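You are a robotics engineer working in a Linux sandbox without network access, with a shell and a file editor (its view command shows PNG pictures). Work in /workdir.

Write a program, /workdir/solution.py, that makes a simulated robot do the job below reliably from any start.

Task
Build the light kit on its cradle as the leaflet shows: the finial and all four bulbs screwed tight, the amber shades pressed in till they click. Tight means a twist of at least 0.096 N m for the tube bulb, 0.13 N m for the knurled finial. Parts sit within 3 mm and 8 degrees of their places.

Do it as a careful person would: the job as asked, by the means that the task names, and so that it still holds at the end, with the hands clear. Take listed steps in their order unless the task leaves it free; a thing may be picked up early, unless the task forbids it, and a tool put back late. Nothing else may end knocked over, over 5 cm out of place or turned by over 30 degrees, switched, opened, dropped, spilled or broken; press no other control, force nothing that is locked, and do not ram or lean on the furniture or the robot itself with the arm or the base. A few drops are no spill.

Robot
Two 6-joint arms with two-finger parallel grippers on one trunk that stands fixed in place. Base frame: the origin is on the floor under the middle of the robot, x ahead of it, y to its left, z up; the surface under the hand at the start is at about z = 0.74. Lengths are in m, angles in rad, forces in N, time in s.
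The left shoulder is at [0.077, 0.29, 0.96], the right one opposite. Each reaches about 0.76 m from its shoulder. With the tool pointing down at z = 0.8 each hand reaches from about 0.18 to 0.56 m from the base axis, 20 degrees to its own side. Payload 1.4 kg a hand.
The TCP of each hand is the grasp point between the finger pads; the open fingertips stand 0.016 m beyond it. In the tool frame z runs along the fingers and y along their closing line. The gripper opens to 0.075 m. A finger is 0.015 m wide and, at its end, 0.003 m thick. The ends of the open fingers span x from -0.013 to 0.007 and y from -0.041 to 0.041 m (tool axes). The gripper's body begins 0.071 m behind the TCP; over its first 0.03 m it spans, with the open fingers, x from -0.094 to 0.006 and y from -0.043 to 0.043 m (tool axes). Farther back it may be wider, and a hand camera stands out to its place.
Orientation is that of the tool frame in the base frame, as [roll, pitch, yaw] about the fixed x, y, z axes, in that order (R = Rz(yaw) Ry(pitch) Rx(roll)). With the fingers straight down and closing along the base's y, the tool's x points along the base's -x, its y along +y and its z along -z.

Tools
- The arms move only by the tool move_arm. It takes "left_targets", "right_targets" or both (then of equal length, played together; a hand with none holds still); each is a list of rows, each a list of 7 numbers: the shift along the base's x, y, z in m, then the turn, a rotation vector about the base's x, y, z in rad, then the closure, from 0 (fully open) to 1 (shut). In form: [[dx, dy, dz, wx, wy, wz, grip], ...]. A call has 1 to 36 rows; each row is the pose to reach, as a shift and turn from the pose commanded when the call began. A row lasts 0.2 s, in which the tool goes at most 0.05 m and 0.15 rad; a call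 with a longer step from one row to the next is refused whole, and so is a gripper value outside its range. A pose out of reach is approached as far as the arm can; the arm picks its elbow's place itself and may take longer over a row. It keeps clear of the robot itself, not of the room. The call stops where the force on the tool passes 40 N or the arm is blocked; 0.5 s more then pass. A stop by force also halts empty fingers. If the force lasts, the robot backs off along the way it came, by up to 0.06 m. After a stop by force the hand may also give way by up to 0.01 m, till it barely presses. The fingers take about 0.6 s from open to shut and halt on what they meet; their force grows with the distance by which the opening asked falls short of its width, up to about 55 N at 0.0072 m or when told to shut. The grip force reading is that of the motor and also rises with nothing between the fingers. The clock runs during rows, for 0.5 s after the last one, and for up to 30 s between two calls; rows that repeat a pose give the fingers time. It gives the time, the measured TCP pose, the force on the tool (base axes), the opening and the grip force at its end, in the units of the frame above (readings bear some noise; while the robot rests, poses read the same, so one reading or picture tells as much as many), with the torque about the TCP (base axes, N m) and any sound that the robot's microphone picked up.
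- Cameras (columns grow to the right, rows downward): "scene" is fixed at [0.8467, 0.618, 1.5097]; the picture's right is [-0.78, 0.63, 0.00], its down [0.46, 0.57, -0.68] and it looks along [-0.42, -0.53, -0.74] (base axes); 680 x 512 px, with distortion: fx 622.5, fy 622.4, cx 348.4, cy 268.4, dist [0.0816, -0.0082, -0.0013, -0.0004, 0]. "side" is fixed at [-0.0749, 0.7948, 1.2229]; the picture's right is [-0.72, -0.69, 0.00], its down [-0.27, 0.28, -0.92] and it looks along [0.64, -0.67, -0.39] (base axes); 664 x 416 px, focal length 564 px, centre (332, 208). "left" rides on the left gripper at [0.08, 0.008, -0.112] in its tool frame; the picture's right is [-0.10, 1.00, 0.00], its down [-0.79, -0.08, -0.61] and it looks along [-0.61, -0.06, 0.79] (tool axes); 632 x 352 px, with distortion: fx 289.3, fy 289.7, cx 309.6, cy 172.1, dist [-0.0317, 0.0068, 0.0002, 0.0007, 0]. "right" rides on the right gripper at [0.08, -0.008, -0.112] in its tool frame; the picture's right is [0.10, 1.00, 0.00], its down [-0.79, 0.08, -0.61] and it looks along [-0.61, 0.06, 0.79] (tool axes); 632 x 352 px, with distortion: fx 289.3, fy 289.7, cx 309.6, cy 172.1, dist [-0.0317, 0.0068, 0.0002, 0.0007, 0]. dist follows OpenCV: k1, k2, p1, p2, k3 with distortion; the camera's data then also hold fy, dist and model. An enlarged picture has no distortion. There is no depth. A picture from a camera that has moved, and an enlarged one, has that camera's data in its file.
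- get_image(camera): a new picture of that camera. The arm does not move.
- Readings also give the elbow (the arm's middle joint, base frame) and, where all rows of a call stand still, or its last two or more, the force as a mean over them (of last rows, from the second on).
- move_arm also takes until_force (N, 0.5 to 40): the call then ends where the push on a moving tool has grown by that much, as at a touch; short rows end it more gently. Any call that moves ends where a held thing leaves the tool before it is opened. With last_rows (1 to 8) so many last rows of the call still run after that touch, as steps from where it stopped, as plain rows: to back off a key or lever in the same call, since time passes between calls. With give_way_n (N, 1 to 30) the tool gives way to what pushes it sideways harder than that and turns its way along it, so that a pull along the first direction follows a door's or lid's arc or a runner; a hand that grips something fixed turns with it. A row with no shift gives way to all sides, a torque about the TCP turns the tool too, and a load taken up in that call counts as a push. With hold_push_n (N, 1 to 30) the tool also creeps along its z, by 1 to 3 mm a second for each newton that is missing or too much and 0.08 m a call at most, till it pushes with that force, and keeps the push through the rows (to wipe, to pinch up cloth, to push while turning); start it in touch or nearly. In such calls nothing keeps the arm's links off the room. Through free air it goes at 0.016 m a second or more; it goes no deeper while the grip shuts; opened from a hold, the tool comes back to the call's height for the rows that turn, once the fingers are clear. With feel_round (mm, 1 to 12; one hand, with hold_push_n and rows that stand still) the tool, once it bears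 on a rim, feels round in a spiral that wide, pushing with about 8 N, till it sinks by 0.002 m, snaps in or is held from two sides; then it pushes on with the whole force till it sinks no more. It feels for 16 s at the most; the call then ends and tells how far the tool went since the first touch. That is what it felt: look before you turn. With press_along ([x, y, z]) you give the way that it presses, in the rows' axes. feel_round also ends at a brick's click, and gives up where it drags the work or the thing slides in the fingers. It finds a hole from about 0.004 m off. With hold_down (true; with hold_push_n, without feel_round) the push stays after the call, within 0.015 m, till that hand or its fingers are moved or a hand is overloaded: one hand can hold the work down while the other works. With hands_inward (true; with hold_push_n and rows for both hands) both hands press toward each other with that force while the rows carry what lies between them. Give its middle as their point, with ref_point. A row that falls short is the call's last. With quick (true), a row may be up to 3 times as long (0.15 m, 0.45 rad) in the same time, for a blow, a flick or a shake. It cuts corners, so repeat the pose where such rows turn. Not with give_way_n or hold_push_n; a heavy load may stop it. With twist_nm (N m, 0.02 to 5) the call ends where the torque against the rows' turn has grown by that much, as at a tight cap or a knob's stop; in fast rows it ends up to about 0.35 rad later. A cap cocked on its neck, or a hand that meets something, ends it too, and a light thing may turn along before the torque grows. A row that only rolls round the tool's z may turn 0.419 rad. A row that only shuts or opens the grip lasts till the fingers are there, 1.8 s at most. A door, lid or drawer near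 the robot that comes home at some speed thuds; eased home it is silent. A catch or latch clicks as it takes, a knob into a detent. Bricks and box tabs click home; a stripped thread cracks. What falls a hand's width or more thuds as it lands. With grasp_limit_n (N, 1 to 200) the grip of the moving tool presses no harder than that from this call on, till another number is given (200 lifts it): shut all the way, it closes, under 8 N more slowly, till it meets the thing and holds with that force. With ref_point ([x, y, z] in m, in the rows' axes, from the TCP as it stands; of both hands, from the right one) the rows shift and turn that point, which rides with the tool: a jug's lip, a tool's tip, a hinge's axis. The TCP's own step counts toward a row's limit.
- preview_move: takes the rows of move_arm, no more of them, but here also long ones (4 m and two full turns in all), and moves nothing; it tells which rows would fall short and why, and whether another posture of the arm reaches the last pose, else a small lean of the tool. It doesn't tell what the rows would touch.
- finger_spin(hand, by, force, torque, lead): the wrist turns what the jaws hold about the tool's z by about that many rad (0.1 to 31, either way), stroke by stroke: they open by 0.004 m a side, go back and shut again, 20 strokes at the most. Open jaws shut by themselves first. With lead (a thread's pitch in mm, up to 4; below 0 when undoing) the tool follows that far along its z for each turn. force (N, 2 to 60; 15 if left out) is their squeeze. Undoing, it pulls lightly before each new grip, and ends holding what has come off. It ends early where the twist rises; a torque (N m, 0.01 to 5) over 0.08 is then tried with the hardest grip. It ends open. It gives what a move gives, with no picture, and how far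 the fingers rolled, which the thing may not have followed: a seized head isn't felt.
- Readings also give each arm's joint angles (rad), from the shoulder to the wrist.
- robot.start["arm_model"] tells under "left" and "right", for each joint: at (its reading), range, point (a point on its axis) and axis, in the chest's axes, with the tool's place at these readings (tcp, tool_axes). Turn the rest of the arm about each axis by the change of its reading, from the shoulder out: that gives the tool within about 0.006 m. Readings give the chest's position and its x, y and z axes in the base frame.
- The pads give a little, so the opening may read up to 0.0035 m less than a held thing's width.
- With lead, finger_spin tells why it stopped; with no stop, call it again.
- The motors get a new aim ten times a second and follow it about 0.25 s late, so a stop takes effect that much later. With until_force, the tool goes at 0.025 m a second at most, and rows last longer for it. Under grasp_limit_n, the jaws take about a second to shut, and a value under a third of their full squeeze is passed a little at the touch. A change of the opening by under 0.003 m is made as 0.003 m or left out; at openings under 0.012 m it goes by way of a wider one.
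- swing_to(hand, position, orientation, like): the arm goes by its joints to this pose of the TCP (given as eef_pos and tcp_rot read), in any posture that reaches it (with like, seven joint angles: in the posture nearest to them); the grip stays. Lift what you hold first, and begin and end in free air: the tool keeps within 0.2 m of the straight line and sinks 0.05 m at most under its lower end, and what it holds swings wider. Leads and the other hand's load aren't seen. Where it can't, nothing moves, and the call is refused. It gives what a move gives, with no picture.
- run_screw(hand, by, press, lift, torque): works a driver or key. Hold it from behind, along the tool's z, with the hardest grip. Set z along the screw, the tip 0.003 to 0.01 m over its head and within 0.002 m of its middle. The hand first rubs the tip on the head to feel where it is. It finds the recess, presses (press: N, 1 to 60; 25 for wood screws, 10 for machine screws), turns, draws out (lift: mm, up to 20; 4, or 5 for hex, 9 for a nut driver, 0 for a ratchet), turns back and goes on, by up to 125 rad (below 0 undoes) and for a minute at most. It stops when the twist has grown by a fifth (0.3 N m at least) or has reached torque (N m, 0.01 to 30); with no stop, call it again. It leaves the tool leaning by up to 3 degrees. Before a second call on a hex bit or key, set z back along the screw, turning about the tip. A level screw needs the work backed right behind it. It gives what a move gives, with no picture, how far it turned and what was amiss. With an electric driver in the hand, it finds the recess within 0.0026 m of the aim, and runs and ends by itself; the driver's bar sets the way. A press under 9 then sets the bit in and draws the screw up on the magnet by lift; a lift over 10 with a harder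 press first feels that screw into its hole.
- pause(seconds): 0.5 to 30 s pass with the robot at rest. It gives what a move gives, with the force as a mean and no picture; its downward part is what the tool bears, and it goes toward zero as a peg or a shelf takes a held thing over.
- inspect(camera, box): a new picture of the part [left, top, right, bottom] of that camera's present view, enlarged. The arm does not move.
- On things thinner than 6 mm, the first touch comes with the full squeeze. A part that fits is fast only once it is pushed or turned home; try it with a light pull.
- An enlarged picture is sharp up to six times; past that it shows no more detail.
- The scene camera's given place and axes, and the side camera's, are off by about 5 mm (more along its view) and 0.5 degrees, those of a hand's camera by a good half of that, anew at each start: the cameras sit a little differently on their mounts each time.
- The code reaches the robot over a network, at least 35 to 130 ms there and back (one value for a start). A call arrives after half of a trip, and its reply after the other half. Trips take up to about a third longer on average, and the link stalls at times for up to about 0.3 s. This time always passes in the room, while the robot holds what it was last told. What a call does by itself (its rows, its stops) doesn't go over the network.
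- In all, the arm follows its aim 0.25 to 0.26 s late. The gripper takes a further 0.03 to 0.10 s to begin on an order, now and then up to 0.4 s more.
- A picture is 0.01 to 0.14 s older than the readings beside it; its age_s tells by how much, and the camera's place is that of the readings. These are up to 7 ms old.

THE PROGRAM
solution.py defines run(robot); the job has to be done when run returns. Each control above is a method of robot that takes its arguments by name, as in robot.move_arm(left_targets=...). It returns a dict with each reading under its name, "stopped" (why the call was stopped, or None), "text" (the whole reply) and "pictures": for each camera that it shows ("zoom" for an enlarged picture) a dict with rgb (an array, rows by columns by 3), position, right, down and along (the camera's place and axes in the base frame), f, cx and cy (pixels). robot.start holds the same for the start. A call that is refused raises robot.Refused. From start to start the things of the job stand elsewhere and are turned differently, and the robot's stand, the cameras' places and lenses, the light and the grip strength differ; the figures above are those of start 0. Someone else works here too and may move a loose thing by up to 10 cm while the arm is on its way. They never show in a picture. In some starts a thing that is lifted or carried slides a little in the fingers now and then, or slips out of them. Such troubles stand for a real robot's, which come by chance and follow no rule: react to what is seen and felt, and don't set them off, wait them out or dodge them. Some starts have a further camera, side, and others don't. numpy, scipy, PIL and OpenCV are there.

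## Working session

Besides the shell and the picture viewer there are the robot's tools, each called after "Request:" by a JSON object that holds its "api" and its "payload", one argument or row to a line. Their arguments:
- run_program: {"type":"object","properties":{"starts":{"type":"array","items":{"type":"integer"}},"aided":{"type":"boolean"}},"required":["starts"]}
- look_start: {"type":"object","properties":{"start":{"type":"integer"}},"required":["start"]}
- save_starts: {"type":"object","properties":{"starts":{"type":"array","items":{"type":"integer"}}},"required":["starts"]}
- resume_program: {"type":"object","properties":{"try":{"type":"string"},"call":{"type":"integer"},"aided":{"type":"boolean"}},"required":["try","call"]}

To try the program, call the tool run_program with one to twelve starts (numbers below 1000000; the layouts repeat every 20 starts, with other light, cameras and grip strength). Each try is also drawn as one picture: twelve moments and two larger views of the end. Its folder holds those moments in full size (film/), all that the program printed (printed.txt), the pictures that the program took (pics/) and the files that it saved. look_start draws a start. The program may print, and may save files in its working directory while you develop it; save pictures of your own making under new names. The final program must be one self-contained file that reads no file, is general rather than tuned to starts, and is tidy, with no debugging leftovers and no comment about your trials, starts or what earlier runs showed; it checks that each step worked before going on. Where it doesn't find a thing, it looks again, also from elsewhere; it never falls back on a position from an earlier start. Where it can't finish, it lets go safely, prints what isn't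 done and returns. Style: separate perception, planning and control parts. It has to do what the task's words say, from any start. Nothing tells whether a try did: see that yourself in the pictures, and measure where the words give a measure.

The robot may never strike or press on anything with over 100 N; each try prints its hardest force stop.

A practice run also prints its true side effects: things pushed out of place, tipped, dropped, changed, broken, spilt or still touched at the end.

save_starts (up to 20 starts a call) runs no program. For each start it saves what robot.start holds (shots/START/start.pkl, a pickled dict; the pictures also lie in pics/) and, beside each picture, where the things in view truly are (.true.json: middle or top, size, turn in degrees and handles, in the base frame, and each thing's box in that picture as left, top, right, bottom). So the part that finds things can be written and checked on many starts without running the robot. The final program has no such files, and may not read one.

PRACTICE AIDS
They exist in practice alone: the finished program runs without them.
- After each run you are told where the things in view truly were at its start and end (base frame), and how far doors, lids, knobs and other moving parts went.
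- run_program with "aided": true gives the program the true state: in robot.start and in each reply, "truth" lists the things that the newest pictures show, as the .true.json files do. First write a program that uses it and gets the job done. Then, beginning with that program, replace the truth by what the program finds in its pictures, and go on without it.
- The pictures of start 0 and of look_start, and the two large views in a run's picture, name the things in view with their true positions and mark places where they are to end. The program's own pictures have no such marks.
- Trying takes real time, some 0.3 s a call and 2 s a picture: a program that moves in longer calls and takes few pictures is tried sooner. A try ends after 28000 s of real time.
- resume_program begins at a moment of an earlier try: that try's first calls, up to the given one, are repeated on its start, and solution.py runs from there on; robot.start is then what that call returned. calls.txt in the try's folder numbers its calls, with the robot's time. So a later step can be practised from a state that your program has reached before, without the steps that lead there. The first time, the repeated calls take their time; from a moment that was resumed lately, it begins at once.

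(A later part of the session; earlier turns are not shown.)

```bash
cd /workdir; grep -v "# DEV$" dev/s5_plan.py
```

```text
# ============================================================================
# Planning
# ============================================================================


@dataclass
class Grip:
    """How a kind of part is held."""
    heights: tuple      # mm above its foot at which the pads may meet it, the best first
    floor: float        # mm above its foot under which the fingers stay
    force: float        # N


GRIPS = dict(cap=Grip((5, 3), 1.5, 20), neck=Grip((13,), 3, 18), finial=Grip((9,), 1.5, 60),
             cup=Grip((8, 4.5), 1.5, 18), sleeve=Grip((24, 12), 16, 15), bulb=Grip((46, 58, 35), 25, 20),
             shade=Grip((78, 65), 30, 45))
FINGER_ROOM = 7 * MM
MAX_LEAN = 56 * DEG     # of the fingers, from straight down
THREADS = dict(finial=(1.33 * MM, 0.13), bulb=(2.55 * MM, 0.096))     # pitch, and the twist in N m that is tight
ANGLES = np.arange(-180, 180, 5) * DEG


@dataclass(eq=False)
class Place:
    """Where a part belongs."""
    name: str
    kind: str
    home: np.ndarray        # the part's pose when it is home
    rest: float             # height at which its foot comes to rest, before it is screwed or pressed home
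    entries: np.ndarray     # heights at which its foot has to go over or into something
    part: Thing = None      # the part that sits there

    @property
    def foot(self):
        return self.home[:3, 3]

    def at(self, height):
        return shifted(self.home, UP * (height - self.foot[2]))

    def holds(self, part):
        """Whether a part sits here already, home or not."""
        nearest = self.at(np.clip(part.foot[2], self.foot[2], self.rest))[:3, 3]
        return part.upright and norm(part.foot - nearest) < 3 * MM

    def admits(self, part, entry, floor):
        """Whether a part that was lowered past an entry toward a floor has gone in, rather than onto or beside it."""
        depth, aside = entry - part.foot[2], norm((part.foot - self.foot)[:2])
        entered = entry <= self.rest or (depth > 0.7 * MM and aside < 3 * MM + 0.2 * depth)
        drop = np.clip(0.35 * depth, 3.5 * MM, 10 * MM) if tilt_of(self.home) < 0.1 else 9 * MM    # it may fall so far
        return entered and self.rest - 3.5 * MM < part.foot[2] < floor + drop


def leaflet():
    """The places in the order in which they are filled; far sockets first, as the hand reaches over the near ones."""
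    centre = {"": 0 * UP}
    sockets = dict(zip(("far right ", "far left ", "near right ", "near left "), SOCKET_SPOTS))
    return [Place(name + kind, kind, pose(p=spot + UP * home * MM), rest * MM, np.array(entries) * MM)
            for kind, spots, home, rest, entries in (
                ("cap", centre, 52, 52, [97.5]), ("neck", centre, 66, 66, [97.5]), ("finial", centre, 88, 95.5, [97.5]),
                ("cup", sockets, 46, 46, [83.8]), ("sleeve", sockets, 48.2, 48.2, [83.8]),
                ("bulb", sockets, 69, 76.2, [83.8]), ("shade", sockets, 48, 49.2, [146, 59]))
            for name, spot in spots.items()]


def spare_place(kind, at):
    """A place on the board; a part that stands there may have to go onto its stand."""
    stand = SHAPES[STANDS[kind]].height if kind in STANDS and at[2, 2] > 0.9 else -1
    return Place("board", kind, at, at[2, 3], np.array([max(at[2, 3], stand)]))


@dataclass(frozen=True)
class Hold:
    """How the fingers hold a part: at a height above its foot, and leaning from its axis by an angle."""
    kind: str
    height: float
    lean: float

    def setback(self):
        """How far the TCP stays behind that point, so that the fingertips keep off what the part rests on."""
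        axes, shape = hand_axes(0, self.lean), SHAPES[self.kind]
        tips = FINGERTIPS @ axes.T
        rests = ((-UP, self.height - GRIPS[self.kind].floor * MM, 0.45),
                 (UP, shape.height - self.height - 1.5 * MM, 0.6),
                 (np.array([np.sign(self.lean), 0, 0]), shape.radius - 1.5 * MM, 0.7))
        return max([0] + [((tips @ down).max() - room) / (down @ axes[:, 2])
                          for down, room, least in rests if down @ axes[:, 2] > least])

    def tool(self, at, spin):
        """The tool's pose about a part at a pose, turned by an angle, or each of several, round the part's axis."""
        axes = hand_axes(spin, self.lean)
        return at @ pose(axes, UP * self.height - axes[..., 2] * self.setback)

    def carrying(self, part, at, spin):
        """The tool's pose that brings the part between its fingers, as it is seen to sit there, to a pose."""
        axes = self.tool(at, spin)[:3, :3]
        axes = turn(between(axes @ part.local[:3, 2], at[:3, 2])) @ axes
        return pose(axes, at[:3, 3] - axes @ part.local[:3, 3])

    def rise(self, at):
        """How far over its grip the hand waits while it looks at a part at a pose."""
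        return Solid(self.kind, at).points[:, 2].max() - carry(at, UP * self.height)[2] + 30 * MM


def open_width(kind):
    return min(2 * (SHAPES[kind].radius + FINGER_ROOM), 0.075)


def wire_points(corners, spacing):
    """Points along the lines between all pairs of corners."""
    return np.vstack([np.linspace(a, b, 2 + int(norm(b - a) / spacing)) for a, b in itertools.combinations(corners, 2)])


def hand_points(opening):
    """Points that stand for the hand, its camera and the wrist, in tool axes."""
    fingers = [wire_points(on_finger(block, side, opening), spacing * MM)
               for block, spacing in zip(FINGER_BLOCKS, (6, 15)) for side in (-1, 1)]
    camera = np.array(list(itertools.product((66, 102), (-24, 24), (-134, -98)))) * MM
    stick = np.array(list(itertools.product((-10, 70), (-14, 14), (-108,)))) * MM
    palm = np.array(list(itertools.product((-94, 7), (-45, 45), (-71, -125)))) * MM
    return np.vstack(fingers + [wire_points(corners, 12 * MM) for corners in (camera, stick, palm)])


class Relief:
    """How high things stand over each spot of the table, with their sides pushed out by a margin."""
    CORNER, CELLS = np.array([-0.55, -0.85]), (900, 1700)

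    def __init__(self, solids, margin):
        x, y = (self.CORNER[k] + np.arange(self.CELLS[k]) * MM for k in (0, 1))
        self.top = np.full(self.CELLS, TABLE, np.float32)
        (near, right), (far, left) = BOARD.min(0) - margin, BOARD.max(0) + margin
        self.top[np.ix_((x > near) & (x < far), (y > right) & (y < left))] = 0
        self.top[:, (y < right - 0.04) | (y > left + 0.08)] = 0.04
        leaflet = x - (BOARD[:, 0].max() + 0.015 - margin)
        self.top = np.maximum(self.top, np.where(leaflet > 0, np.minimum(0.02 + 2.5 * leaflet, 0.3), TABLE)[:, None],
                              dtype=np.float32)
        discs = []
        for solid in solids:
            r, z = solid.shape.r, solid.shape.z
            share = np.linspace(0, len(r) - 1, 1 + (len(r) - 1) * (1 if solid.upright else 6))
            for radius, height in zip(*(np.interp(share, np.arange(len(r)), values) for values in (r, z))):
                centre = solid.foot + solid.axis * height
                discs.append((centre[2] + radius * norm(solid.axis[:2]), *centre[:2], radius + margin))
        for top, *centre, radius in sorted(discs):
            cv2.circle(self.top, self.cell(np.array(centre))[::-1].tolist(), round(radius / MM), top, -1)

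    def cell(self, spots):
        return np.clip(np.round((spots - self.CORNER) / MM).astype(int), 0, np.array(self.CELLS) - 1)

    def headroom(self, tools, points):
        """How far each of a stack of tool poses could sink before one of its points met something."""
        placed = carry(tools, points)
        cell = self.cell(placed[..., :2])
        return (placed[..., 2] - self.top[cell[..., 0], cell[..., 1]]).min(-1)


def joint_room(arm, tools):
    """How far, in rad, the arm stays from its limits and from a stretched elbow at each of a stack of poses."""
    (angles, bend), (low, high) = arm.angles_for(tools), arm.limits
    return np.minimum(np.minimum(angles - low, high - angles).min(1), (bend - 0.4) / 2)


def within_limits(arm, tools):
    """A stack of poses, each turned about its TCP till the joints are off their ends and the elbow isn't stretched."""
    tools, (low, high) = np.array(tools), arm.limits
    for _ in range(25):
        angles, bend = arm.angles_for(tools)
        excess = angles - np.clip(angles, low + 0.05, high - 0.05)
        excess[:, 3] += np.clip(0.3 * (0.45 ** 2 - bend ** 2), 0, 0.05)
        for k in np.flatnonzero(norm(excess) > 0.003):
            axes = arm.linkage.forward(angles[k])[2] @ arm.foot.pose[:3, :3].T
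            tools[k] = moved(tools[k], np.r_[0, 0, 0, -0.6 * excess[k] @ axes])
    return tools


class Room:
    """Tells where a hand with some opening fits in between solids, also once it has shut on a part."""

    def __init__(self, opening, solids, margin):
        self.tight, self.wide = Relief(solids, margin), Relief(solids, 10 * MM)
        self.points = hand_points(opening)
        both = np.unique(np.vstack([self.points, hand_points(max(opening - 2 * FINGER_ROOM, 0))]), axis=0)
        self.bulk = both[both[:, 2] < -0.045]
        self.sight = np.outer(np.linspace(0.3, 1, 15), (0.08, 0, -0.112))      # the line from the camera to the fingers

    def costs(self, tools):
        """For a stack of tool poses: up to 1 for lack of room, 1 for a blocked view; inf where the hand doesn't fit."""
        costs = np.where(self.tight.headroom(tools, self.bulk) > 4 * MM, 0.0, np.inf)
        tools, ok = tools[costs == 0], costs == 0
        costs[ok] = np.where(self.tight.headroom(tools, self.points) > 0.5 * MM,
                             np.clip(1 - self.wide.headroom(tools, self.bulk) / (10 * MM), 0, 1)
                             + (self.tight.headroom(tools, self.sight) < 0), np.inf)
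        return costs


class Site:
    """A pose in which a part is taken or set down; `rise` is how far the hand has to go up to get clear of it."""

    def __init__(self, at, room, rise=None):
        self.at, self.room, self.rise, self.known = at, room, rise, {}

    def costs(self, arm, hold):
        """What it costs to work here with each of ANGLES as the spin; inf where it can't be done."""
        if (arm, hold) not in self.known:
            self.known[arm, hold] = costs = np.full(len(ANGLES), np.inf)
            tools = hold.tool(self.at, ANGLES)
            ok = np.flatnonzero((tools[:, 2, 2] < -np.cos(MAX_LEAN)) & (np.abs(tools[:, 2, 1]) < 0.3))
            if len(ok):
                costs[ok] = self.strain(arm, tools[ok], self.rise or hold.rise(self.at))
                costs[costs < np.inf] += self.room.costs(tools[costs < np.inf])
        return self.known[arm, hold]

    @staticmethod
    def strain(arm, tools, rise):
        """How awkward each of a stack of tool poses is for an arm."""
        room = np.minimum(joint_room(arm, tools), joint_room(arm, shifted(tools, UP * rise)))
        outward = tools[:, :3, 3] - arm.shoulder
        lean = np.arccos(np.clip(-tools[:, 2, 2], 0, 1))
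        askew = yaw_of(tools) - np.arctan2(outward[:, 1], outward[:, 0])
        costs = 5 * np.maximum(0.25 - room, 0) + 0.75 * lean ** 2 + 10 * tools[:, 2, 1] ** 2 + 0.3 * askew ** 2
        return np.where(room > 0.08, costs, np.inf)


def widest_sweep(costs):
    """The ends of the longest run of spins that can all be used."""
    runs = [list(run) for usable, run in itertools.groupby(range(len(ANGLES)), lambda k: costs[k] < np.inf) if usable]
    run = max(runs, key=len)
    return ANGLES[run[0]], ANGLES[run[-1]]


@dataclass
class Transfer:
    """How one arm takes a part and sets it down."""
    cost: float
    arm: Arm
    hold: Hold
    take_spin: float
    put_spin: float
    sweep: tuple


@functools.cache
def holds_for(kind):
    """The ways to hold a kind of part, each with its cost."""
    holds = {Hold(kind, height * MM, lean): 0.5 * rank + 0.5 * (lean < -DEG)
             for rank, height in enumerate(GRIPS[kind].heights) for lean in ANGLES}
    return {hold: cost + 0.3 * (hold.setback > 12 * MM) for hold, cost in holds.items() if hold.setback < 14.5 * MM}


def plan_transfers(arms, kind, source, target, screwed=False):
    """All the ways in which some arms can bring a part from one site to another."""
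    sites = sorted((source, target), key=lambda site: -len(site.known))
    tilts, plans = [tilt_of(site.at) for site in sites], []
    for arm, (hold, cost) in itertools.product(arms, holds_for(kind).items()):
        if all(abs(abs(hold.lean) - tilt) < MAX_LEAN for tilt in tilts) and \
                all(site.costs(arm, hold).min() < np.inf for site in sites):
            take, put = source.costs(arm, hold), target.costs(arm, hold)
            sweep = widest_sweep(put)
            if not screwed or np.ptp(sweep) > 33 * DEG:
                cost += take.min() + put.min() + (1.5 / np.ptp(sweep) if screwed else 0)
                plans.append(Transfer(cost, arm, hold, ANGLES[take.argmin()], ANGLES[put.argmin()], sweep))
    return plans


def spare_poses(scene, part, lying):
    """Poses in which a part could be left on the board, those between the arms first.

    A flat part isn't laid down, but leant so far that it topples the right way up,
    or else left upside down where there is more room for that.
    """
    shape, others = part.shape, scene.without(part)
    midway = np.mean([arm.shoulder for arm in scene.arms.values()], 0) + (0.38, 0, 0)
    if part.kind == "bulb" and not lying:
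        spots = [thing.foot + UP * HOLDER_FLOOR for thing in others if thing.kind == "holder"]
        spots = [spot for spot in spots if scene.has_room(spot, 0.016, [t for t in others if t.kind != "holder"])]
    else:
        radius = part.bound if lying else shape.radius
        spots = grid(BOARD.min(0) + max(radius, 0.03), BOARD.max(0) - max(radius, 0.03), 0.02 if lying else 0.015)
        spots = [spot for spot in spots if scene.has_room(spot, radius + 0.014, others)]
    spots = sorted(spots, key=lambda spot: norm(spot - midway))[:80]
    if not lying:
        return [pose(p=spot) for spot in spots]
    if not shape.flat:
        return [shape.resting(spot, np.pi / 2, direction) for spot in spots for direction in ANGLES[::6]]
    leant = [(spot + turn(direction * UP)[:, 0] * shape.radius * (1.2 - np.cos(tilt)), tilt, direction)
             for tilt in np.array([40, 70, 75, 80]) * DEG for spot in spots for direction in ANGLES[::6]]
    leant = [way for way in leant if scene.has_room(way[0], 0.02, others) and scene.board.covers(way[0], -0.01)]
    tall = [thing for thing in others if thing.shape.height > 0.03]
    roomy = [(spot, np.pi) for spot in spots if scene.has_room(spot, 0.09, tall) and norm(spot - part.middle) > 0.04]
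    return [shape.resting(*way) for way in leant + roomy]


def source_site(scene, part, margin):
    """The site at which a loose part is taken; it can't lie lower than the ground, however it is seen."""
    sunk = max(scene.board.level(part.middle) - part.shape.lowest(part.pose), 0)
    return Site(shifted(part.pose, UP * min(sunk, 3 * MM)), Room(open_width(part.kind), scene.without(part), margin))


def plan_supply(scene, place, active, margin):
    """Which loose part to bring where next to fill a place: the part, the place it goes to, and the transfer; or None.

    A part that can't be brought there in one go is stood on the board first, or laid there the right way round.
    """
    kind, arms, screwed = place.kind, list(scene.arms.values()), place.kind in THREADS
    parts = [part for part in scene.loose(kind) if norm((part.foot - place.foot)[:2]) < 0.03] or scene.loose(kind)
    sources = {part: source_site(scene, part, margin) for part in parts}
    room = sources[parts[0]].room if len(parts) == 1 else Room(open_width(kind), scene.things, margin)
    target = Site(place.at(place.rest), room, place.entries[0] - place.rest + 0.03)
    options = [(plan.cost + 0.3 * (plan.arm is not active) - 3 * norm(part.foot - plan.arm.shoulder), part, place, plan)
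               for part in parts for plan in plan_transfers(arms, kind, sources[part], target, screwed)]
    for part in parts:
        if options or all(sources[part].costs(arm, hold).min() == np.inf for arm in arms for hold in holds_for(kind)):
            continue
        stages = {target: 0.0}
        for lying in (False, True):
            onward = dict(list(stages.items())[:7])
            for at in [] if options else spare_poses(scene, part, lying):
                spare = Site(at, sources[part].room)
                rest = [10 * tilt_of(at)] if lying and part.shape.flat else \
                    [plan.cost + cost for site, cost in onward.items()
                     for plan in plan_transfers(arms, kind, spare, site, screwed and site is target)]
                if rest:
                    stages[spare] = min(rest) + 1
                    options += [(plan.cost + min(rest), part, spare_place(kind, at), plan)
                                for plan in plan_transfers(arms, kind, sources[part], spare)]
                if len({id(option[2].home) for option in options}) >= 8:
                    break
    return min(options, key=lambda option: option[0])[1:] if options else None


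def plan_clearing(scene, kind):
    """Which neighbour to move where, so that a hemmed-in part of some kind can be gripped; as plan_supply gives it."""
    arms = scene.arms.values()
    pairs = [(norm((other.middle - part.middle)[:2]) - other.shape.radius, part, other) for part in scene.loose(kind)
             for other in scene.things if other.kind in PARTS and other.kind != kind and not other.mounted]
    for distance, part, other in sorted(pairs, key=lambda pair: pair[0]):
        if distance < 0.09 and other.upright:
            source, spots = source_site(scene, other, 2 * MM), spare_poses(scene, other, False)
            options = [(plan.cost, other, spare_place(other.kind, at), plan)
                       for at in [at for at in spots if norm(at[:3, 3] - part.middle) > 0.16][:20]
                       for plan in plan_transfers(arms, other.kind, source, Site(at, source.room))]
            if options:
                return min(options, key=lambda option: option[0])[1:]
    return None


def plan_drag(scene, part, wanted):
    """How to drag a flat part into the open, if it has less room round it than is wanted.

    A corner of the shut fingers hooks into its hole. Gives the arm, the tool's pose there, and the way; or None.
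    """
    room, ways = Room(0, scene.without(part), 2 * MM), grid((-0.09, -0.09), (0.09, 0.09), 0.01)
    cell = room.tight.cell((part.middle + np.linspace(0, ways, 15))[..., :2])
    free = cv2.distanceTransform(np.uint8(room.tight.top < 5 * MM), cv2.DIST_L2, 5)[cell[..., 0], cell[..., 1]]
    free = free * MM - part.shape.radius
    gains = np.minimum(free[-1], 0.035) - free[0] - 0.1 * norm(ways)
    gains *= (free[0] < wanted) & (free > np.minimum(free[0], 0) - MM).all(0)
    gains *= scene.board.covers(part.middle + ways, -0.03)
    for way in ways[np.argsort(-gains)[:min(np.count_nonzero(gains > 5 * MM), 30)]]:
        hook, options = part.middle * (1, 1, 0) + (part.shape.r[0] - 6 * MM) * unit(way) + UP * 3 * MM, []
        for arm, lean in itertools.product(scene.arms.values(), np.arange(20, 46, 5) * DEG):
            axes = hand_axes(ANGLES, lean)
            tools = [pose(axes, hook - axes @ FINGERTIPS[0] + share * way) for share in (0, 0.3, 0.6, 1)]
            costs = sum(Site.strain(arm, T, 0.04) + room.costs(T) for T in tools)
            options.append((costs.min(), arm, tools[0][costs.argmin()], way))
        if min(option[0] for option in options) < np.inf:
            return min(options, key=lambda option: option[0])[1:]
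    return None


def plan_work(scene, place, active, margin):
    """The best way to grip the part at a place in order to screw or press it home, or None."""
    at, room = place.at(place.part.foot[2]), Room(open_width(place.kind), scene.without(place.part), margin)
    plans = plan_transfers(scene.arms.values(), place.kind, Site(at, room), Site(at, room, 0.01), place.kind in THREADS)
    return min(plans, key=lambda plan: plan.cost + (plan.arm is not active), default=None)


def yaw_of(tool):
    return np.arctan2(-tool[..., 0, 1], tool[..., 1, 1])


def blend(start, goal, shares):
    """Poses between two others; the yaw never passes through the backward direction."""
    yaws = yaw_of(start), yaw_of(goal)
    a, b = (turn(-yaw * UP) @ T[:3, :3] for yaw, T in zip(yaws, (start, goal)))
    shares = np.asarray(shares)[:, None]
    axes = turn((yaws[0] + shares * (yaws[1] - yaws[0])) * UP) @ turn(shares * rotvec(b @ a.T)) @ a
    return pose(axes, start[:3, 3] + shares * (goal[:3, 3] - start[:3, 3]))


def plan_route(arm, start, goal, points, relief):
    """Poses that lead straight up from `start`, in a low arch over a relief, and straight down to `goal`."""
    shares = np.linspace(0, 1, 60)
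    route = blend(start, goal, shares)
    for _ in range(2):      # the higher the hand goes, the more it may have to lean
        needed = route[:, 2, 3] + np.maximum(30 * MM - relief.headroom(within_limits(arm, route), points), 0)
        corners = np.vstack([np.c_[shares, needed], (0.5, -10)])
        arch = np.sort(ConvexHull(corners).vertices)[:-1]
        route[:, 2, 3] = np.interp(shares, *corners[arch].T)
    return np.concatenate([[start], route, [goal]])


def lifting_pose(arm, part, goal, points, relief):
    """The pose, at the present height, from which a carried part is best lifted on its way to a goal.

    It is to go as short a way as it can high up, and over spots where it could fall onto something or off the board.
    """
    room = cv2.distanceTransform(np.uint8((relief.top >= 0) & (relief.top < 10 * MM)), cv2.DIST_L2, 3) * MM
    start, here = arm.tool.pose, part.middle * (1, 1, 0)
    there = carry(goal @ inv(start), part.middle) * (1, 1, 0)
    low, rise = part.shape.lowest(part.pose), max(goal[2, 3] - start[2, 3], 0)

    def hazard(a, b):
        cell = relief.cell(np.linspace(a, b, 20)[..., :2])
        return np.clip(1 - room[cell[..., 0], cell[..., 1]] / (2 * part.bound), 0.15, 1).mean(0)

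    spots = np.vstack([here, grid(BOARD.min(0) + 0.04, BOARD.max(0) - 0.04, 0.02)])
    risks = low * norm(spots - here) * hazard(here, spots) + (low + rise / 2) * rise * hazard(spots, spots) \
        + 0.3 * (low + rise) * norm(there - spots) * hazard(spots, there)
    for spot in spots[np.argsort(risks)[:np.count_nonzero(risks < 0.9 * risks[0])]]:
        via = shifted(start, spot - here)
        if joint_room(arm, np.array([via, shifted(via, UP * rise)])).min() > 0.1 and \
                relief.headroom(blend(start, via, np.linspace(0, 1, 20)), points).min() > 15 * MM:
            return via
    return start


def plan_carrying(arm, part, goal, points, relief):
    """Poses that carry a part low to where it is best lifted, up, and over a relief to a goal."""
    via = lifting_pose(arm, part, goal, points, relief)
    route = functools.partial(plan_route, arm, points=points, relief=relief)
    lifted = shifted(via, UP * (route(via, goal)[:, 2, 3].max() - via[2, 3]))
    return np.concatenate([route(arm.tool.pose, via)[:-1], route(lifted, goal)])


def pace(route, speed, turning):
    """Poses along a route, one for each row: at most `speed` m and `turning` rad apart, slower at its ends."""
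    steps = np.array([gap(a, b) for a, b in zip(route, route[1:])])
    clock = np.r_[0, np.cumsum(np.maximum(norm(steps[:, :3]) / speed, norm(steps[:, 3:]) / turning) + 1e-9)]
    rows = np.arange(int(np.ceil(clock[-1] + 1.5 * min(clock[-1] / 2, 1) ** 2)))
    pushes = np.minimum(np.minimum(rows + 1.5, rows[::-1] + 1.5) / 3, 1)
    times = np.cumsum(pushes) / pushes.sum() * clock[-1]
    index = np.minimum(np.searchsorted(clock, times) - 1, len(steps) - 1)
    shares = (times - clock[index]) / np.diff(clock)[index]
    return np.array([moved(route[k], steps[k] * share) for k, share in zip(index, shares)])


def short_steps(poses):
    """The poses, with more put in where a step would be too long for one row."""
    result = poses[:1]
    for a, b in zip(poses, poses[1:]):
        step = gap(a, b)
        count = 1 + int(max(norm(step[:3]) / 0.045, norm(step[3:]) / 0.14))
        result += [moved(a, step * (k + 1) / count) for k in range(count)]
    return result


def viewpoint(arm, spot, swing=0.0):
    """A pose, high over everything, from which the hand's camera sees a spot on the ground; or None."""
    outward = spot - arm.shoulder
    for margin, back, lean in itertools.product((0.2, 0.1), (0, 0.05, 0.1, 0.2), np.arange(0, 26, 5) * DEG):
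        axes = hand_axes(np.arctan2(outward[1], outward[0]) + swing, lean)
        place = spot - axes @ (-0.07, 0, 0.22) - back * unit(outward * (1, 1, 0))
        tool = pose(axes, np.r_[place[:2], 0.21])
        if joint_room(arm, tool[None])[0] > margin:
            return tool
    return None
```

```bash
cd /workdir; python3 -c "import solution; print(solution.run)"; cp solution.py solution_final_040.bak; sed -n '/^class Job/,$p' solution.py | tail -75
```

```text
<function run at 0x7fbdbef2bce0>
            hand.squeeze(part.kind)
        raise Setback(f"the {place.name} doesn't get tight")

    def press_home(self, place):
        """Presses a shade into its cup, harder each time, till it clicks."""
        self.regrip(place)
        hand, clicked = self.hand, False
        for force in (24, 30, 36):
            stop = hand.press(force)
            clicked = "snap" in hand.heard or "click" in hand.heard
            if clicked or stop:
                break
        hand.open(open_width(place.kind))
        hand.glide(shifted(hand.pose, UP * 25 * MM))
        self.scene.look_at_mounted(hand.arm, place.part)
        if not clicked:
            raise Setback(f"the {place.name} doesn't click")

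    # ---- the whole

    def recover(self):
        """Gets the hand empty and clear after a setback."""
        hand, part, way_back, self.way_back = self.hand, self.hand.part, self.way_back, None
        if part and hand.holds(part.kind):
            if way_back:
                self.insert(*way_back)
                self.release(way_back[0])
                if self.setbacks > 2:       # it may not lie as was thought
                    self.scene.forget(part)
                return
            hand.lower(shifted(hand.pose, -UP * part.shape.lowest(part.pose)))
        if part:
            self.scene.forget(part)
        hand.open(min(max(hand.arm.opening + 2 * FINGER_ROOM, 0.03), 0.075) if hand.closure == 1 else hand.arm.opening)
        hand.glide(shifted(hand.pose, UP * 40 * MM))

    def fill(self, place):
        if not self.scene.things:
            self.find_kit()
        supplied = place.part in self.scene.things
        if self.scene.lost or not (supplied or self.scene.loose(place.kind)):
            self.find_parts(place)
        if not supplied:
            place.part = self.supply(place)
            place.part.mounted = True
        if place.kind in THREADS:
            self.screw_down(place)
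        elif place.kind == "shade":
            self.press_home(place)

    def attempt(self, step, *arguments):
        """Takes a step; tells whether it went well."""
        try:
            step(*arguments)
            return True
        except (Setback, self.robot.Refused) as trouble:
            print("Setback:", trouble)
            return False

    def work(self):
        while self.todo and self.setbacks < self.ATTEMPTS:
            if self.attempt(self.fill, self.todo[0]):
                print("Done:", self.todo.pop(0).name)
                self.setbacks = 0
            else:
                self.setbacks += 1
                self.scene.doubt_board()
                any(self.attempt(self.recover) for _ in range(3))
        for hand in self.hands.values():
            self.attempt(self.park, hand)
        print("Not done: " + ", ".join(place.name for place in self.todo) if self.todo else "The light kit is built.")


def run(robot):
    Job(robot).work()
```

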